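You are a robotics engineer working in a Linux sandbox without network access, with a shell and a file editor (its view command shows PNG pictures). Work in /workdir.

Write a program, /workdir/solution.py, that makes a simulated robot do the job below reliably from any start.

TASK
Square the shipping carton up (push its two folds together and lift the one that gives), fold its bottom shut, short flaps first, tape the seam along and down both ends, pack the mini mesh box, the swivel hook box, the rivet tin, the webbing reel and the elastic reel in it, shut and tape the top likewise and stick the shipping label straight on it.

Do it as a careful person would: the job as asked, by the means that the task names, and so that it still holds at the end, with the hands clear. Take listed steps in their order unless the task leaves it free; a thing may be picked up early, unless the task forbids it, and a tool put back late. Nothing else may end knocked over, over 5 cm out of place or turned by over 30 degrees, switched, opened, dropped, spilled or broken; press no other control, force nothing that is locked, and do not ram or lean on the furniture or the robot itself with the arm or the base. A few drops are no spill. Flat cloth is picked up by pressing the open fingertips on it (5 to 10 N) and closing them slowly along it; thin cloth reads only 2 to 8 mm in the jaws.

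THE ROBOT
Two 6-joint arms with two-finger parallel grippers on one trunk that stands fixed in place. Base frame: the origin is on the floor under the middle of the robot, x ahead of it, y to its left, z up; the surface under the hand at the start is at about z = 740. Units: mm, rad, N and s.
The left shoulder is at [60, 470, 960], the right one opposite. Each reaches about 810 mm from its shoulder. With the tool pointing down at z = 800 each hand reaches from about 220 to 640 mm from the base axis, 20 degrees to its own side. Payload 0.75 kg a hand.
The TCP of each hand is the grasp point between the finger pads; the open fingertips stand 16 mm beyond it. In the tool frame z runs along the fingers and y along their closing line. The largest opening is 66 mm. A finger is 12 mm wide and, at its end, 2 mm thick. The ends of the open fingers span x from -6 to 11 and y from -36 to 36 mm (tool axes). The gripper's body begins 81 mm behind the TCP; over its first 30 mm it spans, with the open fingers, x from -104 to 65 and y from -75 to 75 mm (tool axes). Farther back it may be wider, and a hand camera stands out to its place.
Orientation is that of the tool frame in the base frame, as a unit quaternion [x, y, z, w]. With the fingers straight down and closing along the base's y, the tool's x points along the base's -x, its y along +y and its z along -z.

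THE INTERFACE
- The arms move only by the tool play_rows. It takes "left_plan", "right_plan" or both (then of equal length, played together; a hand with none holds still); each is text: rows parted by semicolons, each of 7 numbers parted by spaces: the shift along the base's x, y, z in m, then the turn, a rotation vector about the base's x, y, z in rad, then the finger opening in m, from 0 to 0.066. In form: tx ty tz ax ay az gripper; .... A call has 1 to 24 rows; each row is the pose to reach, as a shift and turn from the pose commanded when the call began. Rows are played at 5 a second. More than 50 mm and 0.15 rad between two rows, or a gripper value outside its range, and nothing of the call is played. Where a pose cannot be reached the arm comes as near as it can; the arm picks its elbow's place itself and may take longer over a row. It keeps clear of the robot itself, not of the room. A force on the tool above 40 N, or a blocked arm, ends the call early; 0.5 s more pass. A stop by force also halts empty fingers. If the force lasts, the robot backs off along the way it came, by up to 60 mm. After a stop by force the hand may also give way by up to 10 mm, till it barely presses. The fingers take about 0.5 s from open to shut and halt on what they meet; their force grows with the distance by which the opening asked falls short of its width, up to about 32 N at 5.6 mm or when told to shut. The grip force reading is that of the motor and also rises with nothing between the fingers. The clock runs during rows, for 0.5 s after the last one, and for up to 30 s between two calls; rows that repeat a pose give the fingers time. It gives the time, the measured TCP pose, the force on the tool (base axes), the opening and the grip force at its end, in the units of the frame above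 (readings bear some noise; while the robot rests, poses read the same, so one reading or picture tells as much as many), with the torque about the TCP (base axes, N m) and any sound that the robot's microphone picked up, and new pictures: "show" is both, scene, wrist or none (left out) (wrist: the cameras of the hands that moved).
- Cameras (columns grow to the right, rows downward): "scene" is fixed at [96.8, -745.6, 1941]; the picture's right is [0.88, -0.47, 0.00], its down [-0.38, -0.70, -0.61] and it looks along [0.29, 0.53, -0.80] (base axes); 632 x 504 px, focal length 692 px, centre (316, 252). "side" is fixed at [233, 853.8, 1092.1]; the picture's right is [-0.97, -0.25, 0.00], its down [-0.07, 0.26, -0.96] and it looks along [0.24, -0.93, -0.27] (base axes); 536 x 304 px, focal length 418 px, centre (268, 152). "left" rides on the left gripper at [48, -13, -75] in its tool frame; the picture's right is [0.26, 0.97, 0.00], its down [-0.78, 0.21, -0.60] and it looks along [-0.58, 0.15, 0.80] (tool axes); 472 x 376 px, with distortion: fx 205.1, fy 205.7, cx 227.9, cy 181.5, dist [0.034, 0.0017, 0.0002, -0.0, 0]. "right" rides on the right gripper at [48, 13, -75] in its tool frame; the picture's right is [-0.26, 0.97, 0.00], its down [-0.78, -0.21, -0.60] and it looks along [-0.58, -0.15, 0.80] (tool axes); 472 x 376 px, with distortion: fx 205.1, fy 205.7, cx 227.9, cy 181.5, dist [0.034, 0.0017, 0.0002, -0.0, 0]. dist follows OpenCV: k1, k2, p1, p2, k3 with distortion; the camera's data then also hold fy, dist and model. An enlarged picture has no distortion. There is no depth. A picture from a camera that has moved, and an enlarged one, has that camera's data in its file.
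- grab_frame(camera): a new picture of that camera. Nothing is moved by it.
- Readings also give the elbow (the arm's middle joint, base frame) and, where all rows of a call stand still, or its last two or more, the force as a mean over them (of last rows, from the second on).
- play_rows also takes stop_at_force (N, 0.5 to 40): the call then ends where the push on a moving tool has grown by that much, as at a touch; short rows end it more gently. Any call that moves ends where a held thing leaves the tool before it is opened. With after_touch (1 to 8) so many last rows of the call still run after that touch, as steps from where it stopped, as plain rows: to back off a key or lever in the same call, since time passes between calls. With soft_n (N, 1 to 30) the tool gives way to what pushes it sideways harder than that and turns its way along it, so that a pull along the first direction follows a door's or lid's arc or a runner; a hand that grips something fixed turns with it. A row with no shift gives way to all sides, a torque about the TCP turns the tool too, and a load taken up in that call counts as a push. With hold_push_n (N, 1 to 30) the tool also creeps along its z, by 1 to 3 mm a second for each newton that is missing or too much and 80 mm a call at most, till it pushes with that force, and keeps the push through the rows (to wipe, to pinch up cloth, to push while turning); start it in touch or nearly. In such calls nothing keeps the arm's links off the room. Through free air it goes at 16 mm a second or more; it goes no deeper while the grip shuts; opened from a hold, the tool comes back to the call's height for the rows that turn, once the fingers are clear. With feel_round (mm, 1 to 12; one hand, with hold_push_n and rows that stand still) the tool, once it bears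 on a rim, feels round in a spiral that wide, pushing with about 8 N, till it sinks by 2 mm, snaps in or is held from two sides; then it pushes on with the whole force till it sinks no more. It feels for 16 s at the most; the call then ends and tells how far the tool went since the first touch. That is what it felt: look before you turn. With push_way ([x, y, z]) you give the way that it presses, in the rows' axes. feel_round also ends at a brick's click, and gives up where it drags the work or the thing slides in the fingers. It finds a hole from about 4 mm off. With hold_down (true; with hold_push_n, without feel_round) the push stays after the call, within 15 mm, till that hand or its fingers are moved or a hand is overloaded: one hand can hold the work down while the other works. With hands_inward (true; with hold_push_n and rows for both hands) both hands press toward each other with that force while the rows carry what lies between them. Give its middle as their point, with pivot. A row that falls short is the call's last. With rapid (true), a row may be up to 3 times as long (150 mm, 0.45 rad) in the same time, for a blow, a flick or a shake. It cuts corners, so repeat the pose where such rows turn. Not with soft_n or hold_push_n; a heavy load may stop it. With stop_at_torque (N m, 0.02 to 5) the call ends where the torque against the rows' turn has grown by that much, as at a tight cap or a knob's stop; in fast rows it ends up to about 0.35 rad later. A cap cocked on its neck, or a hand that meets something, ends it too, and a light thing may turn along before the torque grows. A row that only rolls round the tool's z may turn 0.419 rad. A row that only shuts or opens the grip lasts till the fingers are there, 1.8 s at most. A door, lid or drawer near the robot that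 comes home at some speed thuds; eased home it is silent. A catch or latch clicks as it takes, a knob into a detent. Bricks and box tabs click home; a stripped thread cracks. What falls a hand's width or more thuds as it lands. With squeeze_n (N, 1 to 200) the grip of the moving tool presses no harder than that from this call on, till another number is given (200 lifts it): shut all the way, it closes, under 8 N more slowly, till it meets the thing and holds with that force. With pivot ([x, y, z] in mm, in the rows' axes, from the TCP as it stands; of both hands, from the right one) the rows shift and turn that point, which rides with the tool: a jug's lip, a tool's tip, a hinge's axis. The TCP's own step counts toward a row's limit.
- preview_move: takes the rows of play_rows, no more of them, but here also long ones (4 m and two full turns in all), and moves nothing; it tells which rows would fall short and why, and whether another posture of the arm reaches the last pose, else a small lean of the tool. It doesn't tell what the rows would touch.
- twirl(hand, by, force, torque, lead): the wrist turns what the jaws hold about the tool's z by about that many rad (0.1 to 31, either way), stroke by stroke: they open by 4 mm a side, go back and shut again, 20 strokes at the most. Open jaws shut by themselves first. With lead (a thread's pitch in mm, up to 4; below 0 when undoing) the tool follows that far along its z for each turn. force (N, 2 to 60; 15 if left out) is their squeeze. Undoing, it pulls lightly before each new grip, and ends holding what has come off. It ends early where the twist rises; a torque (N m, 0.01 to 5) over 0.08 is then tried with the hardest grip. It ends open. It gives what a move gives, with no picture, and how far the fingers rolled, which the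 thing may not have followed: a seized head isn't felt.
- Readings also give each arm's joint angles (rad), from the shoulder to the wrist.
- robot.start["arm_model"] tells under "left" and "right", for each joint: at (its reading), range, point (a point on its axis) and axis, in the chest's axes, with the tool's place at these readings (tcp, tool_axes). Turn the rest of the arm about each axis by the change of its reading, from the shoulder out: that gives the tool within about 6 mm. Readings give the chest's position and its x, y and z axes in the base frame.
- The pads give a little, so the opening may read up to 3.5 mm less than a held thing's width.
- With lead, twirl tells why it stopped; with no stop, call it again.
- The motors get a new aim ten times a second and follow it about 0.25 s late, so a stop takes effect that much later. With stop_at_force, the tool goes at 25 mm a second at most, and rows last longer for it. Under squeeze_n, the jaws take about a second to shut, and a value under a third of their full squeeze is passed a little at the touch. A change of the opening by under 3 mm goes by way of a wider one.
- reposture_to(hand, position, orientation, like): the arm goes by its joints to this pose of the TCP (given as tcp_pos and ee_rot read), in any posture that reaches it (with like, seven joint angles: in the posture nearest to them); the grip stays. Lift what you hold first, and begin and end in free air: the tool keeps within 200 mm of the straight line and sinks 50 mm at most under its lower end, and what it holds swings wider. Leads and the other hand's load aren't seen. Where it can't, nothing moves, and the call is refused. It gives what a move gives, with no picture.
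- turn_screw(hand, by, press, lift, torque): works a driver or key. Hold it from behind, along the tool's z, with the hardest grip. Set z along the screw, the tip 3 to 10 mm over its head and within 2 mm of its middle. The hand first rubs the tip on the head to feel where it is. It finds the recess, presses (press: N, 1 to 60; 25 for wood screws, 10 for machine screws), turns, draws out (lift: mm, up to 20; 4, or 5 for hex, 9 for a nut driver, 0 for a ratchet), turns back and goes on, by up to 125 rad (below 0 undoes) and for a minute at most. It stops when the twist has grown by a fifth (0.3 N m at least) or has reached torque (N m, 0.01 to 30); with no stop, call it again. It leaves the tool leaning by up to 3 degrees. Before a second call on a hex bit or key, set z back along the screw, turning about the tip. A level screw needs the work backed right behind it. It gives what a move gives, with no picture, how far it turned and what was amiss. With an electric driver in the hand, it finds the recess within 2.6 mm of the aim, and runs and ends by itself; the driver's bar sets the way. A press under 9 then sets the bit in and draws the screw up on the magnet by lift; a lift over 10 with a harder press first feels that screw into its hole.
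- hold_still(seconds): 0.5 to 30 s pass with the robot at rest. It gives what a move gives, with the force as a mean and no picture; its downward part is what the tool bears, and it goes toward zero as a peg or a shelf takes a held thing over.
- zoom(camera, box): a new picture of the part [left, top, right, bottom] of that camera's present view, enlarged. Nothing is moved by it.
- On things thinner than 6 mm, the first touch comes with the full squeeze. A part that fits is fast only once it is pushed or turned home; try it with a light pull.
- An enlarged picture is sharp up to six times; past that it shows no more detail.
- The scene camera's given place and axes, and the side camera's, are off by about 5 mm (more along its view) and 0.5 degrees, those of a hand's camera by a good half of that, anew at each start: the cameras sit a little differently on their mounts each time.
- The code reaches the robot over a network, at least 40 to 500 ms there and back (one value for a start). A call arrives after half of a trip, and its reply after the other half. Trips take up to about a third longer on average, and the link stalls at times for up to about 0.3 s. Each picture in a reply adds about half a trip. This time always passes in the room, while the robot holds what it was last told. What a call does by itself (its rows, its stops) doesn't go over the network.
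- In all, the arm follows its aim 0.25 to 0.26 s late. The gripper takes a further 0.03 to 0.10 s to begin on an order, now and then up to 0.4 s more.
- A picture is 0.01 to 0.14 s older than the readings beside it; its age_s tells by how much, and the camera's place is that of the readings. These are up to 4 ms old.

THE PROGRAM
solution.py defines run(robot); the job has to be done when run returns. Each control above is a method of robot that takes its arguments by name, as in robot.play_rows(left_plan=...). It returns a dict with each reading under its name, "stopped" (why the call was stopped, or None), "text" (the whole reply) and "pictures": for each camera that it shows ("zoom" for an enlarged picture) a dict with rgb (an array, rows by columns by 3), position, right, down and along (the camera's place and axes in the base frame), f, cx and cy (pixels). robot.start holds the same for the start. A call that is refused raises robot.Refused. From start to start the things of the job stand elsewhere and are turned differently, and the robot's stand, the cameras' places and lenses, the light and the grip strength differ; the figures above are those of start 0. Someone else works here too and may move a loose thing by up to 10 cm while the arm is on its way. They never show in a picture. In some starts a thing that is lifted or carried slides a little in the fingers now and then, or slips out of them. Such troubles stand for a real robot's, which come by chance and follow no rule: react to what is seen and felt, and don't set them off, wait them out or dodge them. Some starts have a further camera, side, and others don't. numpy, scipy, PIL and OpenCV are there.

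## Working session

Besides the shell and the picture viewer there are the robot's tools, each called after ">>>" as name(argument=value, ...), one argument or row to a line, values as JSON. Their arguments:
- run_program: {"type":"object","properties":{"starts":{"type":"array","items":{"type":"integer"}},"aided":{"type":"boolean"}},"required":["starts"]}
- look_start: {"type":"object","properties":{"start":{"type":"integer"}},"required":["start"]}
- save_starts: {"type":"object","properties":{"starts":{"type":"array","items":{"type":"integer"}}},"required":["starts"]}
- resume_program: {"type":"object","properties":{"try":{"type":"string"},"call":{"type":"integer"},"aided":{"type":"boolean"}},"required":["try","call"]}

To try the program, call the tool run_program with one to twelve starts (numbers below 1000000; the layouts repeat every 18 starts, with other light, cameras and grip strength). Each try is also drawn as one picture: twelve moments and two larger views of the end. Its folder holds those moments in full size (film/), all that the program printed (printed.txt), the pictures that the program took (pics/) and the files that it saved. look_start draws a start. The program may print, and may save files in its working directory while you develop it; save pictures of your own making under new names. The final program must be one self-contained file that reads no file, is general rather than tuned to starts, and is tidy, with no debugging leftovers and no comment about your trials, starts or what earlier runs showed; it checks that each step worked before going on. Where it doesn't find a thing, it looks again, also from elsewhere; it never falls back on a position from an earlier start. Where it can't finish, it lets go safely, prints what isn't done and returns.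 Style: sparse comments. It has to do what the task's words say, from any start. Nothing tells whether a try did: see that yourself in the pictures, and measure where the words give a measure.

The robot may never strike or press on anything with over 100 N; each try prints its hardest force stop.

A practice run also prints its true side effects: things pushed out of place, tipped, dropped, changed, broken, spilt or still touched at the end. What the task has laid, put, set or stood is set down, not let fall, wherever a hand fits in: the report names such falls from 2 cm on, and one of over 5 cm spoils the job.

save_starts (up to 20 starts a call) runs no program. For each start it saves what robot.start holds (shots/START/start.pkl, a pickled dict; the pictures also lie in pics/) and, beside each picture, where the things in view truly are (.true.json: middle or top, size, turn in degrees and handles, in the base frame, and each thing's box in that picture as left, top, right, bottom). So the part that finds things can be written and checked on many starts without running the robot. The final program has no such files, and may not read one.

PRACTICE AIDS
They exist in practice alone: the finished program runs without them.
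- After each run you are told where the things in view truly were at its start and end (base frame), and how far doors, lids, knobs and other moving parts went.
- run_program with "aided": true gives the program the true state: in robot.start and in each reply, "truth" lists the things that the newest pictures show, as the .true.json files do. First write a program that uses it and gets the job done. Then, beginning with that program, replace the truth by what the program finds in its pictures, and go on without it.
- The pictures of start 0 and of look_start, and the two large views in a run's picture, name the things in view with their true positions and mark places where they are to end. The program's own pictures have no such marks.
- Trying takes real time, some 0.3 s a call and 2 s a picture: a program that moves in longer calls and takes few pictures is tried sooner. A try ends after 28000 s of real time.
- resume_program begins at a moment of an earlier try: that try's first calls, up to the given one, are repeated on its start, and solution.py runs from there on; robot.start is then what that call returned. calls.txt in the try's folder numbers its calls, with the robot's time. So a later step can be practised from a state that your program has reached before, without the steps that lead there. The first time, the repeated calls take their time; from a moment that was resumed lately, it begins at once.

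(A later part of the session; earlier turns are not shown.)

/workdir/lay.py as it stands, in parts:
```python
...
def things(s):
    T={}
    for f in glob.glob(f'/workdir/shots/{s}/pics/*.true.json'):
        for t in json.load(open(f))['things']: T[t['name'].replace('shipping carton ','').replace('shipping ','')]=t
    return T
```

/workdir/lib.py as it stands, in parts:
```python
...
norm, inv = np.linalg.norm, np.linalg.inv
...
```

```bash
cd /workdir; cat tp.py pk.py lb.py
```

```text
from fl import *
AL=40
def gunH(al=AL): return pose([-198,33.5,2],frame([np.sin(rad(al)),0,-np.cos(rad(al))],-Y))
def gunlying(g): return pose([*g['centre'][:2],769],Rz(rad(g['yaw'])))@pose([141.5,-50.5,0])
def tipped(G0,pitch,roll,yaw=0,lift=0):
    R=Rz(rad(yaw))@G0[:3,:3]@Ry(rad(pitch))@rot(X*rad(roll))
    foot=apply(G0,[0,0,-29])+Z*(12*np.sqrt(1-R[2,2]**2)+lift)
    return pose(foot+29*R[:,2],R)
RAISE=[(0,0,0),(10,0,10),(20,0,20),(30,0,30),(40,0,40),(52,10,40),(62,30,40)]
def gunat(K,x,z,l,y=0):
    l=rad(l);return K@pose([x,y,z],np.column_stack([[np.sin(l),0,-np.cos(l)],[np.cos(l),0,np.sin(l)],-Y]))
def seeH(b,H,tag='',cams=('scene',)):
    b.snap(tag,cams)
    if MOCK or 'blue tape gun' not in b.now: return H
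    G=gun_truth(b.T['blue tape gun'],(b.tcp('right')@inv(H))[:3,:3]);Hn=inv(G)@b.tcp('right');b.G=G
    log('   roller',G[:3,3],'inK',apply(inv(kframe(b)),G[:3,3]),'H',Hn[:3,3],'alpha %.0f'%deg(np.arctan2(Hn[0,2],-Hn[2,2])),'pry %.0f'%deg(Hn[1,2]),[n for n in b.now if 'tape' in n and 'gun' not in n]);b.st(['right'])
    return Hn
def fetchpath(K,G0):
    H=gunH();rows=[tipped(G0,p,r)@gunH(al) for p,r,al in RAISE]
    air=[shift(tipped(G0,68,60,0,60),[-50,0,0])@H,gunat(K,230,0,10)@H,gunat(K,170,-30,0)@H]
    return rows,air
def fetch(b,K,G0):
    H=gunH();rows,air=fetchpath(K,G0);T=rows[0]
    b.move(right=up(b.goal['right'],60))
    b.swing('right',up(T,120),rows+air)
    b.move(right=up(T,45),gr=60);b.settle(right=up(T,45));b.move(right=T,step=15);b.settle(right=T)
    b.move(gr=0,hold=6,press=both,squeeze_n=7)
    b.carry('right',2.5,(0,0,10));b.move(right=rows[:5],step=15,turn=.08);seeH(b,H,'pivoted');b.move(gr=0,hold=3,squeeze_n=200)
    b.move(right=rows[5:],step=15,turn=.08);seeH(b,H,'rolled')
    b.carry('right',3.7,apply(inv(H),[-115,48,0]),inv(H)[:3,3]);b.move(right=air,step=20,turn=.1);b.settle(right=air[-1])
    return seeH(b,H,'air')
def look(b,K,x,z,r=90):
    b.zoomat('scene',apply(K,[x,0,z]),r)
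def joints(b,h):
    q=b.q(h);w=np.r_[b.last[h+'_wrist_force'],np.array(b.last[h+'_moment'])*1000]
    log('      dq',(ik(h,b.cmd[h],q)-q)*1000,'model',b.sag(h,q,b.force[h])*1000,'Nm',(jacobian(h,q).T@w/1000).round(2).tolist())
class Stroke:
    def __init__(s,b,K,H): s.b,s.K,s.H=b,K,H
    def go(s,pts,tag=None,F=None,step=8,**k):
        """pts: (x,z,lean); F: (fx,fz)"""
        b=s.b;f=np.zeros(3) if F is None else s.K[:3,:3]@[F[0],0,F[1]]
        if F is not None: k.update(hold_push_n=float(norm(f)),push_way=list(unit(f)))
        ok=b.move(right=[gunat(s.K,*p)@s.H for p in pts],fr=f,step=step,turn=.06,**k)
        if tag:
            s.H=seeH(b,s.H,tag)
            if F is not None and not MOCK: log('      ',b.last['text'][:0],'tilt %.1f steer %.1f'%(deg(b.G[2,2]),deg(b.G[:3,2]@s.K[:3,0])))
def arc(x,z,a0,a1,l0,l1,f0,f1,n=4):
    o=[]
    for t in np.linspace(0,1,n):
        a=rad(a0+t*(a1-a0));f=f0+t*(f1-f0);o.append((x+12*np.cos(a),z+12*np.sin(a),l0+t*(l1-l0),-f*np.cos(a),-f*np.sin(a)))
    return o
def beside(K,z=5): return K@touch([10,62,z],Z,lean(42,-70),Rz(rad(-70))@Y)
from tp import *
def laygun(b,K,G0,H):
    rows=[tipped(G0,p,r) for p,r,al in RAISE];al=deg(np.arctan2(H[0,2],-H[2,2]))
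    at=lambda a:pose(H[:3,3],gunH(a)[:3,:3])
    b.move(right=[gunat(K,-150,60,25)@H,gunat(K,60,60,20)@H,gunat(K,230,40,15)@H,shift(tipped(G0,68,60,0,60),[-50,0,0])@H,tipped(G0,62,30,0,25)@H,tipped(G0,50,8,0,15)@H,tipped(G0,al,0,0,12)@H],step=30)
    b.settle(right=tipped(G0,al,0,0,12)@H);seeH(b,H,'above')
    b.carry('right',2.5,(0,0,10));b.move(right=tipped(G0,al,0,0,-2)@H,step=6,press=both);seeH(b,H,'foot')
    b.move(gr=0,hold=3,squeeze_n=7,press=both)
    b.move(right=[tipped(G0,a,0)@at(a) for a in np.linspace(al,0,5)],step=12,turn=.08,press=both);seeH(b,H,'flat')
    b.carry('right');b.move(gr=60,hold=3,squeeze_n=200);b.move(right=up(b.goal['right'],90));b.watch.append('blue tape gun');b.snap('laid');b.watch.pop()
N=flat(370,0,rad(-35),924)
def flip(b,K,K1=N,F=5):
    def at(a,z,out=0):
        M=blend(K,K1,a/180)@pose([0,0,z-K[2,3]]);t=rad(np.interp(a,[0,90,180],[30,20,-35]))
        R=Ry(-rad(a))@frame([0,-np.cos(t),-np.sin(t)],-X)
        return dict(left=M@touch([0,89+out,0],Y,R[:,2],R[:,1]),right=M@touch([0,-89-out,0],-Y,lean(55,125),Rz(rad(125))@Y))
    path=[at(a,np.interp(a,[0,30,150,180],[854,925,925,822])) for a in range(0,181,15)];path.insert(1,at(0,875));path.insert(-1,at(180,850))
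    for h in both: b.swing(h,at(0,960,50)[h],[at(0,854,20)[h]]+[p[h] for p in path])
    b.move(**at(0,854,20),gl=66,gr=0);b.settle(**at(0,854,20));b.st()
    y=K[:3,1];k=dict(fl=-F*y,fr=F*y,hold_push_n=F,hands_inward=True)
    b.move(**at(0,854,3),step=10)
    b.move(**at(0,854,0),hold=6,**k);b.st(ref=at(0,854));b.snap('pinched')
    for part in (path[1:4],path[4:9],path[9:]):
        b.move(**{h:[p[h] for p in part] for h in both},step=25,turn=.14,**k);b.st(ref=part[-1]);b.snap('turn',['scene','side'])
    b.move(**at(180,813),step=5,**k);b.st(ref=at(180,813));b.snap('down')
    b.move(**at(180,815,25),fl=0,fr=0,step=12);b.snap('rel')
    b.move(**at(180,970,50))
def ktop(b):
    if MOCK: return up(N,-83)
    c=b.T['inside'];a=rad(b.T['carton']['yaw']);a=wrap(a+rad(35),np.pi)-rad(35)
    return flat(*c['top'][:2],a,841)
def flare(b,K,end=80):
    def at(h,a,r=70,o=0):
        s=SIDE[h];A=rad(a);n=np.array([0,-s*np.cos(A),np.sin(A)]);p=np.array([0,s*(87+r*np.sin(A)),4+r*np.cos(A)])+(2+o)*n
        return K@touch(p,n,lean(20*(s>0),0),s*Y)
    y=K[:3,1];L=lambda *A:[at('left',a) for a in A];R=lambda *A:[at('right',a) for a in A]
    hold=lambda r:at('right',0,r,-4)
    b.swing('right',hold(120),R(0,end));b.move(right=hold(100),gr=60);b.settle(right=hold(100));b.move(right=hold(15),step=15);b.move(gr=0,hold=4,press=both)
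    b.swing('left',at('left',0,110,0),L(0,end));b.move(left=at('left',0,100,14),gl=0);b.settle(left=at('left',0,100,14))
    b.move(left=at('left',0,70,14),step=15);b.st();b.snap('in')
    b.move(left=L(0),step=6,fr=-4*Z,press=both);b.move(left=L(10,20),fl=6*y,fr=-5*y-4*Z,step=6,press=both);b.st();b.snap('20')
    b.move(left=L(40,60,end),fl=[2*y-2*Z,-2*Z+y,-2*Z],fr=-2*y-4*Z,step=8,press=both);b.st();b.snap('end');b.robot.hold_still(seconds=5)
    b.move(left=L(60,45),fl=0,fr=0,step=10,press=both);b.move(gr=60,hold=3);b.move(right=hold(105));b.snap('far')
    b.move(left=[at('left',45,70,12),at('left',0,10,12),at('left',0,-12,12),at('left',0,-12,2)],step=12,press=both)
    b.move(right=at('right',0,105,14),gr=0,hold=2);b.move(right=at('right',0,70,14),step=15);b.snap('in')
    b.move(right=R(0),fl=-2*Z,step=6,press=both);b.move(right=R(10,20),fr=-6*y,fl=5*y-4*Z,step=6,press=both);b.st();b.snap('20')
    b.move(right=R(40,60,end),fr=[-2*y-2*Z,-2*Z-y,-2*Z],fl=2*y-4*Z,step=8,press=both);b.st();b.snap('end');b.robot.hold_still(seconds=5)
    b.move(right=R(60,45),fr=0,fl=0,step=10,press=both)
    b.move(left=[at('left',0,0,8),at('left',0,120,-20)],right=up(b.goal['right'],70));b.snap('flared')
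ITEMS={'swivel hook box':(48,26,-26,-10,748,8,18),'rivet tin':(52,24,26,-10,748,8,17),'mini mesh box':(52,36,0,0,744,4,22),'webbing reel':(56,30,0,-31,780,8,20),'elastic reel':(52,42,0,31,780,0,20)}
def reachable(T,p,limit=560):
    """T rolled about the point p toward the left shoulder's side until the wrist is near enough"""
    for a in range(0,40,2):
        R=rot(T[:3,0]*rad(a));R=R if (R@T[:3,2]-T[:3,2])@(p-shoulder('left'))>0 else R.T
        M=pose(p+R@(T[:3,3]-p),R@T[:3,:3])
        if norm(back(M,200)[:3,3]-shoulder('left'))<limit: return M
    return M
def grasp(p,az,l):
    """tips at p, wrist cam toward azimuth az, leaning l away from it"""
    return tips(p,Rz(az)@frame(lean(l,180),-Y))
def pack(b,K,name):
    w,ht,u,y,floor,l,depth=ITEMS[name];t=b.T[name];c=np.array([*t['centre'][:2],744+ht-depth]);home=np.arctan2(*(shoulder('left')-c)[1::-1])
    az=home+wrap(rad(t['yaw'])+(0 if 'box' in name else np.pi/4*0)-home,np.pi)
    T=grasp(c,az,l);high=lambda T,z:reachable(up(T,z),up(T,z)[:3,3])
    b.swing('left',high(T,110));b.move(left=up(T,45),gl=66);b.settle(left=up(T,45));b.move(left=T,step=15);b.settle(left=T)
    b.watch=[name];b.move(gl=0,hold=4,squeeze_n=20,press=both);b.st(['left'])
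    def at(u,y,z,l=l):
        p=apply(K,[u,y,0])*[1,1,0]+Z*z;return reachable(grasp(p,heading(K)+np.pi/2,l),p)
    z=floor+ht-depth
    b.move(left=[up(T,50),high(T,190)]);b.snap('lifted');b.st(['left'])
    b.move(left=[at(-30,90,975),at(-5,y,935)]);b.move(left=at(u/2,y,860),step=20);b.snap('in',['scene','left']);b.move(left=at(u,y,z+14),step=15);b.settle(left=at(u,y,z+14))
    log('roll',deg(np.arcsin(b.goal['left'][2,1])))
    b.move(fl=-2*Z,hold=7,hold_push_n=2,push_way=[0,0,-1]);log('down',apply(b.tcp('left'),[0,0,16])[2]-z);b.snap('down',['scene','left'])
    b.move(gl=min(66,w+12),fl=0,hold=3);b.move(left=back(b.goal['left'],depth+14),step=12);b.snap('free',['scene','left'])
    if u:
        s=np.sign(u);b.move(left=at(-s*16,y,floor+ht+14),gl=0,hold=2);b.move(left=at(-s*16,y,floor+10),step=12)
        b.move(left=at(s*20,y,floor+10),step=10);b.move(gl=66,hold=3);b.move(left=at(s*10,y,floor+50),step=15);b.snap('pushed',['scene','left'])
    b.move(left=[at(0,y,860),at(-5,y,935),at(-30,90,975)])
    if not MOCK: log('inK',apply(inv(K),b.T[name]['centre']))
def B(K,z): return K@touch([10,58,z],Z,lean(38,-80),Rz(rad(-80))@Y)
def toplongs(b,K):
    L=lambda *p:[onflap(K,'left',*x) for x in p];R=lambda *p:[onflap(K,'right',*x) for x in p];y=K[:3,1]
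    r0,l0=shift(R((-45,66,30))[0],-28*y),shift(L((-45,66,30,0))[0],30*y)
    b.move(left=shift(up(b.goal['left'],30),70*y))
    b.swing('right',up(r0,90),[r0]+R((0,62,30),(90,62,30)));b.swing('left',up(l0,100),[l0]+L((0,64),(90,62))+[B(K,35),B(K,5)])
    b.move(left=l0,right=r0,gl=0,gr=0);b.settle(left=l0,right=r0)
    for A in ((-45,-20,0),(25,45,65)):
        b.move(right=R(*[(a,62,30) for a in A]),left=L(*[(a,62,30,0) for a in A]),step=10,press=both);b.st();b.snap(A[-1])
    b.move(right=R((90,62,30)),step=10,press=both);b.move(fr=-5*Z);b.st();b.snap('near')
    b.move(left=L((40,62,30,0),(15,62,30,0),(-5,64,30,0)),step=15,press=both);b.snap('let')
    b.move(left=L((-5,100,10,0),(-5,105)),gl=0);b.move(gl=54,hold=2);b.move(left=L((-5,64)),step=15,press=both);b.snap('fork')
    b.move(left=L(*[(a,64) for a in (20,40,55,72)],(90,62)),step=10,press=both);b.move(fl=-7*Z);b.st();b.snap('far')
    b.move(right=back(b.goal['right'],100),fr=0);b.snap('hold');b.st();b.zoomat('scene',K[:3,3],200)
def tape(b,K,G0,H=None):
    S=Stroke(b,K,fetch(b,K,G0) if H is None else H)
    S.go([(150,-42,0)],'near');S.go([(138,-42,0)])
    S.go([(136,-42,0)],None,(-5,0),hold=5)
    S.go([(136,-8,0)],'wall',(-5,0),step=3)
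    S.go([(137,30,0),(108,32,0)]);S.go([(108,20,0)],'over')
    S.go([(108,17,0)],'touch',(0,-5),hold=5)
    S.go([(75,17,0)],None,(0,-5));S.go([(50,17,0)],'top',(0,-5))
    L=b.tcp('left');b.move(left=up(L,25),fl=0,step=15);b.move(left=[shift(up(L,35),55*K[:3,1]),B(K,35)]);b.move(left=B(K,8),step=10);b.move(fl=-10*Z,hold=6,hold_push_n=8,push_way=[0,0,-1],hold_down=True);b.st();b.snap('beside')
    S.go([(0,17,10)],None,(0,-5));S.go([(-55,17,25)],None,(0,-5));S.go([(-108,17,40)],'top',(0,-5))
    S.go([(-108,24,40),(-142,22,48),(-142,-15,48)],'off')
    S.go([(-136,-15,48)],'touch',(4,0),hold=5);S.go([(-136,-48,48)],'down',(4,0))
    S.go([(-136,-52,38),(-139,-52,28)],'tilt',(4,0));S.go([(-160,-50,28),(-175,40,35)],'away',step=15);b.zoomat('side',apply(K,[-130,0,-20]),70)
    b.move(left=[up(b.tcp('left'),20),shift(up(b.tcp('left'),70),70*K[:3,1])],fl=0)
    laygun(b,K,G0,S.H)
def shorts2(b,K,deep=dict(left=(30,-50),right=(34,-46))):
    P=lambda h,*pts:[poke(K,h,x,z,y=y) for x,z,y in pts]
    wall=lambda h,o,z=-16:K@touch([-124-o,0,z],-X,lean(33,0),Y) if h=='left' else poke(K,h,-10-o,z,y=10)
    fold=((-6,60,8),(20,55,8),(44,46,12),(46,22,26),(38,0,32))
    for h,o in (('right','left'),('left','right')):
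        u=SIDE[h]*K[:3,0];f='f'+h[0]
        b.swing(o,wall(o,25,115 if o=='left' else 60),[wall(o,0)]);b.swing(h,P(h,(-30,108,10))[0],P(h,*fold))
        b.move(**{'g'+o[0]:60*(o=='left'),'g'+h[0]:0},hold=2)
        b.move(**{o:wall(o,20),h:P(h,(-30,60,8))});b.settle(**{o:wall(o,20),h:P(h,(-30,60,8))[0]})
        b.move(**{o:wall(o,0),h:P(h,fold[0])},step=10,press=both)
        b.move(**{h:P(h,*fold[1:3]),f:[5*u,6*u],'f'+o[0]:-4*u},step=8,press=both);b.st();b.snap('crack')
        b.move(**{h:P(h,*fold[3:],(*deep[h],32)),f:0,'f'+o[0]:0},step=10,press=both);b.st();b.snap('short');b.robot.hold_still(seconds=10)
        b.move(**{h:[poke(K,h,42,0),poke(K,h,42,30)]},step=6)
        b.move(**{h:[poke(K,h,42,60),poke(K,h,0,110)],o:[wall(o,20),wall(o,25,110 if o=='left' else 60)]},step=30);b.snap('rest')
from pk import *
def lframe(t): return pose(t['centre'],Rz(rad(t['yaw']+90)))
def pinchL(L,s,p,k=1,sk=0,z=0):
    """L: x from the free end into the feeder; tips s over the end"""
    R=frame([np.cos(rad(p)),0,-np.sin(rad(p))],k*np.array([np.sin(rad(p)),0,np.cos(rad(p))]))@Ry(rad(sk)*k)
    return L@tips([-57+s,0,z],R)
def see(b,tag,r=90):
    p=apply(b.tcp('right'),[0,0,45]);b.watch=['label'];b.snap(tag,['scene','right']);b.zoomat('scene',p,r);b.st(['right'])
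def takelabel(b,L,s=16):
    x=L[:3,0];k=-1
    T=pinchL(L,s,40,k,z=-3)
    b.swing('right',up(back(T,60),80),[back(T,40),T]);b.move(right=back(T,40),gr=30);b.settle(right=back(T,40))
    b.move(right=T,step=10);b.settle(right=T);b.move(gr=0,hold=5,press=both);see(b,'shut',60)
    b.move(right=[shift(T,-5*x+20*Z),shift(T,10*x+55*Z),shift(T,20*x+130*Z)],step=8);return k
def stick(b,K,k,s=8):
    S=K@pose([-10,-45,4],Rz(np.pi));n=114-s
    at=lambda a,p=40,z=0:pinchL(S@pose([114-s-n*np.cos(rad(a)),0,n*np.sin(rad(a))+z]),s,p,k)
    P=lambda x,z:S@touch([x,0,z],Z,lean(30,180),-Y)
    b.swing('right',at(49,z=40),[at(49),at(4)]);b.settle(right=at(49,z=15))
    b.move(right=[at(a) for a in (49,35,20,10,4)],step=8)
    b.swing('left',P(20,70),[P(20,0)]);b.move(left=P(20,10),gl=44);b.move(fl=-6*Z,hold=8,hold_push_n=5,push_way=[0,0,-1],hold_down=True)
    b.move(right=up(at(4),4),gr=10,hold=3);b.move(right=shift(up(at(4),6),-30*S[:3,0]),step=6);b.carry('right');b.move(right=shift(up(at(4),50),-30*S[:3,0]-60*K[:3,1]));b.move(right=shift(b.goal['right'],[-60,-150,50]))
    b.zoomat('scene',S[:3,3],90)
    for x in (-45,-15,48):
        b.move(left=up(b.tcp('left'),18),fl=0);b.move(left=[P(x,22),P(x,7)]);b.move(fl=-6*Z,hold=6,hold_push_n=5,push_way=[0,0,-1]);b.snap(x);b.zoomat('scene',S[:3,3],90)
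    b.move(left=up(b.tcp('left'),90),fl=0);b.zoomat('scene',S[:3,3],90);b.zoomat('side',S[:3,3],90);log(b.T['label'],S[:3,3],deg(heading(S)))
```

```bash
cd /workdir; cat dev.py vt.py sv.py mock.py pr2.sh last.sh mont.py cm.sh lay.py solution.py
```

```text
import os,pickle,traceback
os.system('python3 /workdir/build.py') if not os.environ.get('NOBUILD') and os.getcwd()=='/workdir' else None
from lib import *
import lib
np.set_printoptions(precision=1,suppress=True,linewidth=200)
def log(*a): print(*a,file=open('log.txt','a'))
def cframe(c): return flat(*c['centre'][:2],rad(c['yaw']))
MOCK=[]
class Mixin:
    def devinit(s):
        s.watch=['carton'];s.T={};s.S={};s.up(s.robot.start)
        if s.robot.start['clock']>1:
            d=pickle.load(open('/workdir/resume.pkl','rb'));T=s.T;d.pop('obstacles',0);s.__dict__.update(d);s.T={**s.T,**T};log('resumed')
    def up(s,r):
        s.now={t['name'].replace('shipping carton ','').replace('shipping ',''):t for t in r.get('truth') or []};s.T.update(s.now)
    def snap(s,tag='',cams=('scene',)):
        seen={}
        for c in cams: s.up(s.robot.grab_frame(camera=c));seen.update(s.now)
        s.now=seen;o=f'[{tag}] t={s.last["clock"]} '
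        for n,t in sorted(seen.items()):
            if 'now' in t:
                if 'flap' not in n or abs(t['now'])>1.5: o+=''.join(w[0] for w in n.split()).upper()+f'={t["now"]:.0f} '
            elif n in s.watch: o+=f'{n}{np.array(t.get("centre",t.get("top"))).astype(int)}y{t.get("yaw")}t{t.get("tilt")} '
        log(o)
    def st(s,hs=('left','right'),ref=None):
        o=''
        for h in hs:
            T=s.tcp(h);C=(ref or s.goal)[h]
            o+=f'{h[0]} p{T[:3,3].round()} e{T[:3,3]-C[:3,3]} r{deg(apart(T,C)[1]):.1f} F{np.array(s.last[h+"_wrist_force"]).round()} g{s.width(h)} | '
        log('   ',o)
    def mark(s,tag):
        s.last=s.robot.hold_still(seconds=0.5);s.qq={h:s.q(h) for h in SIDE}
        pickle.dump({k:v for k,v in s.__dict__.items() if k not in('robot','last')},open(f'mark_{tag}.pkl','wb'));log('MARK',tag,'t',s.last['clock'],'call',s.robot._n-1)
    def play(s,*a,**k):
        ok=super().play(*a,**k)
        if not ok: log('STOP',s.last['clock'],str(s.last['stopped'])[:100],*[(s.tcp(h)[:3,3].round(),s.q(h).round(2).tolist()) for h in a[1]])
        elif any(apart(s.tcp(h),s.cmd[h])[1]>.12 for h in a[1]) or 'short' in s.last.get('text','')[:400]: log('OFF',s.last['clock'],[round(deg(apart(s.tcp(h),s.cmd[h])[1])) for h in a[1]],'short' in s.last.get('text','')[:400])
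        return ok
    def zoomat(b,h,p,r):
        if h in SIDE or h not in b.S: b.S[h]=b.robot.grab_frame(camera=h)['pictures'][h]
        c=b.S[h];d=np.array(p)-c['position'];z=d@c['along'];u=c['cx']+c['f']*(d@c['right'])/z;v=c['cy']+c['f']*(d@c['down'])/z
        k=c['f']*r/z;H,W=c['rgb'].shape[:2]
        try: r=b.robot.zoom(camera=h,box=[int(x) for x in np.clip([u-k*1.25,v-k,u+k*1.25,v+k],0,[W,H,W,H])]);b.up(r);return r['pictures']['zoom']
        except b.robot.Refused as e: log('zoom refused',e)
class Dev(Mixin,Arms):
    def __init__(s,robot): super().__init__(robot);s.devinit()
def guard(f):
    def run(robot):
        try: f(robot)
        except Exception: log(traceback.format_exc()[-900:])
    return run
def gun_truth(g,R0):
    d=unit(np.array(g['centre'])-g['handles'][0]);e=unit([93,17,0])
    f=lambda r:np.r_[(rot(r)@R0)@e-d,np.arccos((rot(r)@R0)[2,2])-np.radians(g['tilt']),0.05*r]
    R=rot(least_squares(f,np.zeros(3)).x)@R0
    return pose(np.array(g['centre'])+R@[141.5,-50.5,0],R)
"""offline vision helpers"""
from dev import *
from sv import *
class Fake:
    def __init__(s,start): s.start=start
S0=pickle.load(open('/workdir/shots/13/start.pkl','rb'))
M0={h:inv(pose(S0[h+'_tcp_pos'],Rotation.from_quat(S0[h+'_ee_rot']).as_matrix()))@camera_pose(S0['pictures'][h]) for h in SIDE}
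def start_of(D):
    if 'left_joint angles' not in D[0]['last']:
        last={h+'_grip_width':66 for h in SIDE}
        for k,o in enumerate(D):
            if k in(4,9): last['left_joint angles']=D[3 if k==4 else 0]['last']['left_joint angles']
            for h in SIDE:
                if h in o['pics']: last[h+'_joint angles']=np.insert(ik(h,camera_pose(o['pics'][h])@inv(M0[h])),2,0)
            o['last']=dict(last)
    return dict(D[0]['last'],pictures=D[0]['pics'])
def at(b,o,*cams):
    b.last=o['last'];return [b.view(c,o['pics'][c]) for c in (cams or o['pics'])]
def draw(b,v,names,k=2,crop=None):
    im=cv2.resize(v.rgb,None,fx=k,fy=k,interpolation=cv2.INTER_CUBIC);m=cv2.resize(v.free,None,fx=k,fy=k)==0;im[m]=im[m]*.6+[80,0,80];C=b.eye(v)
    for n in names:
        s=b.shape(n)
        for a in v.project(C,s.edges[v.visible(C,s)]): cv2.line(im,*[tuple(((x+.5)*k*8-4).astype(int).tolist()) for x in a],(0,255,0),1,cv2.LINE_AA,3)
    return im[:crop]
def ortho(b,v,T,x0,x1,y0,y1,z,k=3,g=20):
    Xs,Ys=np.meshgrid(np.arange(x0,x1,1/k),np.arange(y1,y0,-1/k));uv=v.project(b.eye(v),apply(T,np.dstack([Xs,Ys,0*Xs+z])))
    im=cv2.remap(v.rgb,uv.astype(np.float32),None,cv2.INTER_CUBIC)
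    for x in range(-600,600,g):
        for y in range(-600,600,g): cv2.circle(im,(int((x-x0)*k),int((y1-y)*k)),3 if x%100==0 and y%100==0 else 1,(0,255,0),-1)
    return im
def truth(o,n):
    T=o['truth']
    if n=='gun': g=T['blue tape gun'];return pose([*g['centre'][:2],769],Rz(rad(g['yaw'])))@pose([141.5,-50.5,0])
    if n=='label': t=T[n];return pose(t['centre'],Rz(rad(t['yaw']+90)))
    if n=='carton': t=T[n];return flat(*t['centre'][:2],rad(t['yaw']))
    t=T[n];return flat(*t['centre'][:2],rad(t['yaw']),744)
def calibrated(s):
    D=load(s);b=Eyes(Fake(start_of(D)));ok=[b.sight_fingers(h,D[0]['pics'][h]) for h in SIDE]
    v,=at(b,D[0],'left');b.expect('kit',flat(530,350,0),[0]*6);T=b.place('kit',b.search('kit',[v],230,180))
    b.expect('tray',T,[30,30,0,0,0,10])
    for n,p in KIT.items(): b.expect(n,T@pose([*p,4]),[30,30,0,0,0,10*('box' in n)])
    for k in (0,1,2,3): ok.append(b.locate_kit(at(b,D[k],'left')[0],45 if k else 5,8))
    v,=at(b,D[0],'right')
    for n,T,span,turn in (('gun',flat(550,-420,0,769),200,60),('label',flat(660,-370,0,815),160,60)):
        b.expect(n,T,[0]*6);b.expect(n,b.place(n,b.search(n,[v],span,turn)),[30,30,0,0,0,10]);ok.append(b.attempt([n],[v]))
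    for k,n in ((4,'gun'),(5,'gun'),(6,'label'),(7,'gun')): ok.append(b.locate(n,at(b,D[k]),40,8))
    return D,b,ok
import pickle,cv2,numpy as np,glob
def load(s,run='078'): return pickle.load(open(f'/workdir/runs/{run}_start{s}/survey.pkl','rb'))
def grid(ims,cols,scale=1,name='a'):
    h,w=max(i.shape[0] for i in ims),max(i.shape[1] for i in ims);ims=[np.pad(i,((0,h-i.shape[0]),(0,w-i.shape[1]),(0,0))) for i in ims];ims+=[ims[0]*0]*(-len(ims)%cols)
    im=np.vstack([np.hstack(ims[i:i+cols]) for i in range(0,len(ims),cols)])[...,::-1]
    cv2.imwrite(f'/workdir/v/{name}.png',cv2.resize(im,None,fx=scale,fy=scale,interpolation=cv2.INTER_AREA if scale<1 else cv2.INTER_CUBIC))
"""python3 mock.py [script] : dry run with an ideal robot; truth comes from script's fake(b,tag) if any"""
import sys,os,pickle,importlib.util,itertools
os.chdir('/workdir');sys.path.insert(0,'/workdir')
import dev
from lib import *
from scipy.spatial import cKDTree
import hand
HP={h:hand.rest(h,14) for h in SIDE}
def body(h,q,g):
    e,w,T=links(h,q)
    return apply(T,HP[h]),apply(T,np.vstack([hand.finger(s,g)[::5] for s in(1,-1)])),np.linspace(e,w,12)
class Mock:
    class Refused(Exception): pass
    def __init__(s,start):
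        s.start=s.r=dict(start);s._n=0;s.q={h:np.delete(start[h+'_joint angles'],2) for h in SIDE};s.g={h:66 for h in SIDE};s.T={h:fk(h,s.q[h]) for h in SIDE};s.cmd=dict(s.T);s.t=start['clock'];s.start=s.read()
    def read(s):
        r=dict(s.r,clock=round(s.t,1),stopped=None,truth=TRUTH);s._n+=1
        for h in SIDE:
            T=fk(h,s.q[h]);r.update({h+'_tcp_pos':T[:3,3],h+'_ee_rot':Rotation.from_matrix(T[:3,:3]).as_quat(),h+'_joint angles':np.insert(s.q[h],2,0),h+'_grip_width':s.g[h]})
        return r
    def check(s,w):
        B={h:body(h,s.q[h],s.g[h]) for h in SIDE}
        d=min(cKDTree(np.vstack(B['left'][:2])).query(np.vstack(B['right'][:2]))[0].min(),cKDTree(B['left'][2]).query(np.vstack(B['right']))[0].min()-30,cKDTree(B['right'][2]).query(np.vstack(B['left']))[0].min()-30)
        w['hands']=min(w.get('hands',999),d)
        for h in SIDE:
            P=B[h][0];w[h[0]+'plat']=min(w.get(h[0]+'plat',999),np.maximum(P[:,0]-170,P[:,2]-833).min())
            w[h[0]+'low']=min(w.get(h[0]+'low',999),P[:,2].min()-786);w[h[0]+'ease']=min(w.get(h[0]+'ease',999),ease(h,s.q[h])*200)
    def warn(s,w):
        w={k:round(v) for k,v in w.items() if v<22}
        if w:
            import traceback;f=[x for x in traceback.extract_stack() if not x.filename.endswith(('lib.py','mock.py','dev.py'))][-1]
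            print('  !',os.path.basename(f.filename),f.lineno,w)
    def play_rows(s,left_plan=None,right_plan=None,**k):
        P={h:np.array([[float(x) for x in r.split()] for r in p.split(';')]) for h,p in (('left',left_plan),('right',right_plan)) if p};w={};c=dict(s.cmd)
        for i in range(len(list(P.values())[0])):
            for h,p in P.items():
                T=pose(c[h][:3,3]+p[i,:3]*1000,rot(p[i,3:6])@c[h][:3,:3]);q=ik(h,T,s.q[h]);s.cmd[h]=T;s.g[h]=p[i,6]*1000
                if q is None: print('  ! unreachable',h);continue
                f=friction(h,q);s.q[h]=np.clip(s.q[h],q-f,q+f)
            s.check(w);s.t+=.2
        s.t+=.8;s.warn(w);return s.read()
    def reposture_to(s,hand,position,orientation,like):
        T=pose(position,Rotation.from_quat(orientation).as_matrix());q=ik(hand,T,np.delete(like,2));q0=s.q[hand];w={}
        print('  reposture',hand,np.round(q-q0,1))
        for t in np.linspace(0,1,15): s.q[hand]=q0+t*(q-q0);s.check(w)
        s.cmd[hand]=T;s.t+=4;s.warn(w);return s.read()
    def hold_still(s,seconds): s.t+=seconds;return s.read()
    def grab_frame(s,camera): return s.read()
    def zoom(s,camera,box): return dict(s.read(),pictures={'zoom':None})
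if __name__=='__main__':
    sp=importlib.util.spec_from_file_location('sol',sys.argv[1] if len(sys.argv)>1 else '/workdir/solution.py')
    dev.log=lambda *a: print(*a) if 'Traceback' in str(a[0]) or 'File' in str(a[0]) or os.environ.get('V') else None
    dev.MOCK.append(1)
    m=importlib.util.module_from_spec(sp);sp.loader.exec_module(m)
    S=os.environ.get('S','13');import lay;TRUTH=list(lay.things(S).values()) if os.environ.get('FRESH') else [];st=pickle.load(open(f'shots/{S}/start.pkl','rb'));os.chdir('/tmp')
    if not os.environ.get('FRESH'):
        d=pickle.load(open('/workdir/resume.pkl','rb'));st['clock']=50
        for h in SIDE: st[h+'_joint angles']=np.insert(d['qq'][h] if 'qq' in d else ik(h,d['goal'][h]),2,0)
    r=Mock(st);m.run(r);print('t',round(r.t),'calls',r._n)
./pr.sh | sed -E 's/(BBF|FBF|LBF|RBF)=90 //g; s/(LW|RW|BW)=[0-9]+ //g; s/roller \[[^]]*\] //; s/ +/ /g'
#!/bin/bash
# usage: last.sh glob n cols scale
cd /workdir; d=${D:-$(ls -d runs/* | tail -1)}; python3 mont.py v/a.png ${3:-3} ${4:-1} $(ls $d/pics/*.png | grep -v 000_ | grep -E "${1:-.}" | tail -${2:-9})
import sys,cv2,numpy as np
def mont(files,out,cols=3,scale=1.0,label=True):
    ims=[]
    for f in files:
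        im=cv2.imread(f) if isinstance(f,str) else f
        if im is None: continue
        if scale!=1: im=cv2.resize(im,None,fx=scale,fy=scale,interpolation=cv2.INTER_CUBIC if scale>1 else cv2.INTER_AREA)
        if label and isinstance(f,str):
            t='/'.join(f.split('/')[-3:]).replace('pics/','').replace('.png','')
            cv2.putText(im,t,(3,13),0,0.45,(0,0,0),3);cv2.putText(im,t,(3,13),0,0.45,(0,255,255),1)
        ims.append(im)
    H=max(i.shape[0] for i in ims);W=max(i.shape[1] for i in ims)
    cols=min(cols,len(ims));rows=(len(ims)+cols-1)//cols
    o=np.zeros((H*rows,W*cols,3),np.uint8)
    for k,i in enumerate(ims): o[k//cols*H:k//cols*H+i.shape[0],k%cols*W:k%cols*W+i.shape[1]]=i
    cv2.imwrite(out,o)
if __name__=='__main__':
    mont(sys.argv[4:],sys.argv[1],int(sys.argv[2]),float(sys.argv[3]))
#!/bin/bash
# cm.sh run tag : copies the mark and prints the call number
cd /workdir; d=$(ls -d runs/$1*); cp $d/mark_$2.pkl resume.pkl; t=$(grep "MARK $2 " $d/log.txt | awk '{print $4}'); echo $d t=$t; grep hold_still $d/calls.txt | tail -8 | cut -c1-80
import json,glob,numpy as np
def things(s):
    T={}
    for f in glob.glob(f'/workdir/shots/{s}/pics/*.true.json'):
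        for t in json.load(open(f))['things']: T[t['name'].replace('shipping carton ','').replace('shipping ','')]=t
    return T
import sys
sys.path.insert(0,'/workdir')
from dev import *
@guard
def run(robot):
    b=Dev(robot);out=[]
    b.obstacles['all']=(pose([500,0,0]),[400,900,835])
    def take(tag,*cams):
        if MOCK: print(tag,b.q('left').round(1),b.q('right').round(1));return
        P={}
        for c in cams: r=robot.grab_frame(camera=c);P[c]=r['pictures'][c];b.up(r)
        out.append(dict(tag=tag,pics=P,last={k:v for k,v in r.items() if k not in('pictures','truth')},truth=dict(b.T)));pickle.dump(out,open('survey.pkl','wb'))
    def go(h,p,*a): T=b.viewpoint(h,np.array(p,float),*a);b.swing(h,T);b.move(**{h:T},hold=1)
    fixed=[c for c in ('scene','side') if c in robot.start['pictures']]
    go('left',[500,350,750],-10,70,440);go('right',[480,-350,770],10,70,440);take('over','left','right',*fixed)
    t=np.r_[np.mean([b.T[n]['centre'][:2] for n in b.T if n.endswith(('box','reel','tin'))],0),760]
    for v in ((-75,50,300,40),(60,50,300,0),(-10,80,280,-60)): go('left',t,*v);take('tray','left')
    for p,v in (([440,-340,790],(75,55,300,-40)),([450,-340,790],(-55,55,300,0)),(b.T['label']['centre'],(10,50,260,0)),([430,-340,790],(10,85,280,60))): go('right',p,*v);take('gun','right')
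    c=np.array(b.T['carton']['centre'])-[0,85,0]
    go('left',c+[0,60,0],-50,65,400,50);take('carton','left');go('left',[500,350,750],-10,70,440)
    go('right',c-[0,60,0],50,65,400,-50);take('carton','right')
    go('left',c+[0,100,0],-80,55,380,0);go('right',c-[0,100,0],80,55,380,0);take('carton','left','right',*fixed)
```

View /workdir/start0/pics/000_scene.png

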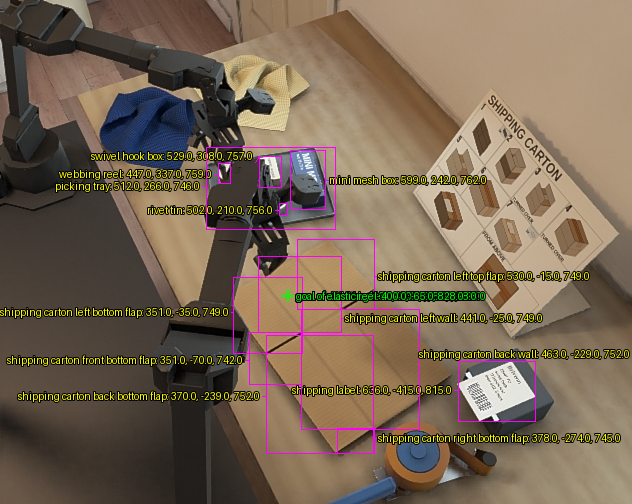

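```bash
cd /workdir; cat plan.py pr.sh; ls shots; python3 - <<'E'
import lay,numpy as np
for s in range(18):
    T=lay.things(s)
    def g(n): 
        t=T.get(n); return '-' if t is None else '%4.0f %4.0f %4.0f'%(*t.get('centre',t.get('top'))[:2],t.get('yaw',0))
    print(s,'|',g('carton'),'|',g('picking tray'),'|',g('mini mesh box'),'|',g('blue tape gun'),'|',g('label'))
print(T.keys())
E
```

```text
from lib import *
from lay import things
def draw(s,k=.42):
    t={n.replace('shipping ',''):v for n,v in things(s).items()}
    im=np.full((int(560*k),int(1100*k),3),255,np.uint8)
    P=lambda p:(int((560-p[1])*k),int((760-p[0])*k))
    def rect(T,x0,x1,y0,y1,c):cv2.polylines(im,[np.array([P(apply(T,[x,y,0])) for x,y in((x0,y0),(x1,y0),(x1,y1),(x0,y1))])],True,c,1,cv2.LINE_AA)
    F=lambda n:flat(*t[n]['centre'][:2],rad(t[n]['yaw']))
    C=F('carton');rect(C,-120,290,-136,136,(0,90,160));rect(C,-120,120,-50,50,(0,90,160))
    for n in t:
        if 'carton' in n or 'gun' in n or 'size' not in t[n] or 'centre' not in t[n]:continue
        a,b=np.array(t[n]['size'][:2])/2;rect(F(n),-a,a,-b,b,(90,90,90))
    g=[n for n in t if 'gun' in n]
    if g:
        G=F(g[0])@pose([141.5,-50.5,0]);cv2.circle(im,P(apply(G,[-108,58,0])),int(55*k),(0,120,255));cv2.circle(im,P(G[:3,3]),int(12*k),(0,0,0));rect(G,-295,-174,22,45,(255,0,0))
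    cv2.line(im,P([225,560]),P([225,-560]),(200,200,200));cv2.putText(im,str(s),(2,14),0,.5,(0,0,255))
    return im
if __name__=='__main__':
    cv2.imwrite('v/a.png',np.vstack([np.hstack([draw(3*r+c) for c in range(3)]) for r in range(6)]))
#!/bin/bash
cd /workdir; d=$(ls -d runs/* | tail -1); echo $d; cat $d/log.txt | cut -c1-${W:-260} | tail -${N:-60}
0
1
10
11
12
13
14
15
16
17
18
2
3
31
34
4
49
5
6
7
8
9
0 |  445  -60  -84 |  512  266 -106 |  599  242 -106 | - |  636 -415  -95
1 |  426   79  -89 |  654  347  -78 |  742  366  -78 | - |  690 -325  -92
2 |  436   31  -89 | - |  652  328  -90 | - |  646 -401  -83
3 |  484   -4 -120 | - |  550  313   96 | - |  697 -387  -78
4 |  401   -1  -95 | - |  512  334   74 | - |  657 -380  -90
5 |  315   -4  -85 |  558  245  -86 |  648  251  -86 | - |  706 -410  -89
6 |  405   79  -94 |  561  344  -87 |  651  349  -87 | - |  689 -343  -91
7 |  479   42 -102 |  464  367   80 |  376  383   80 | - |  716 -348  -89
8 |  452  128 -118 | - |  483  398   93 | - |  644 -300  -93
9 |  473   58  -86 |  433  323  -92 |  523  319  -92 |  434 -308   16 |  671 -377  -62
10 |  385  102 -102 | - |  605  254  180 | - |  607 -333  -76
11 |  464   30  -93 | - |  734  326 -110 | - |  672 -344 -126
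12 |  395  143  -76 | - |  673  500    6 |  410 -294    0 |  640 -303  -93
13 |  465   38 -100 |  496  354   97 |  406  343   97 | - |  672 -316 -122
14 |  484   63  -95 |  592  347 -102 |  679  328 -102 | - |  672 -373  -72
15 |  453  130  -98 | - |  563  517    0 | - |  696 -312  -97
16 |  477  -42  -83 |  521  240   -2 |  524  330   -2 | - |  709 -440 -115
17 |  396    5  -87 |  361  310   13 |  341  398   13 | - |  649 -408  -82
dict_keys(['carton', 'mini mesh box', 'inside', 'swivel hook box', 'rivet tin', 'webbing reel', 'elastic reel', 'label', 'back bottom flap', 'back wall', 'picking tray', 'front bottom flap', 'left bottom flap', 'left wall', 'back top flap', 'front top flap'])
```

```bash
cd /workdir; python3 plan.py; python3 - <<'E'
import lay,numpy as np
for s in range(18):
    T=lay.things(s)
    P=np.array([T[n]['centre'][:2] for n in T if n.endswith(('box','reel','tin'))])
    print(s,len(P),P.mean(0).round(),'maxreach',np.linalg.norm(P-[60,470],axis=1).max().round())
E
```

```text
0 5 [499. 267.] maxreach 585.0
1 5 [642. 342.] maxreach 690.0
2 5 [549. 325.] maxreach 609.0
3 5 [652. 326.] maxreach 692.0
4 5 [612. 308.] maxreach 647.0
5 5 [545. 241.] maxreach 627.0
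6 5 [548. 341.] maxreach 603.0
7 5 [477. 367.] maxreach 504.0
8 5 [586. 406.] maxreach 609.0
9 5 [420. 321.] maxreach 487.0
10 5 [603. 357.] maxreach 604.0
11 5 [636. 359.] maxreach 689.0
12 5 [686. 398.] maxreach 693.0
13 5 [508. 358.] maxreach 546.0
14 5 [578. 348.] maxreach 635.0
15 5 [565. 414.] maxreach 567.0
16 5 [523. 227.] maxreach 597.0
17 5 [366. 298.] maxreach 433.0
```

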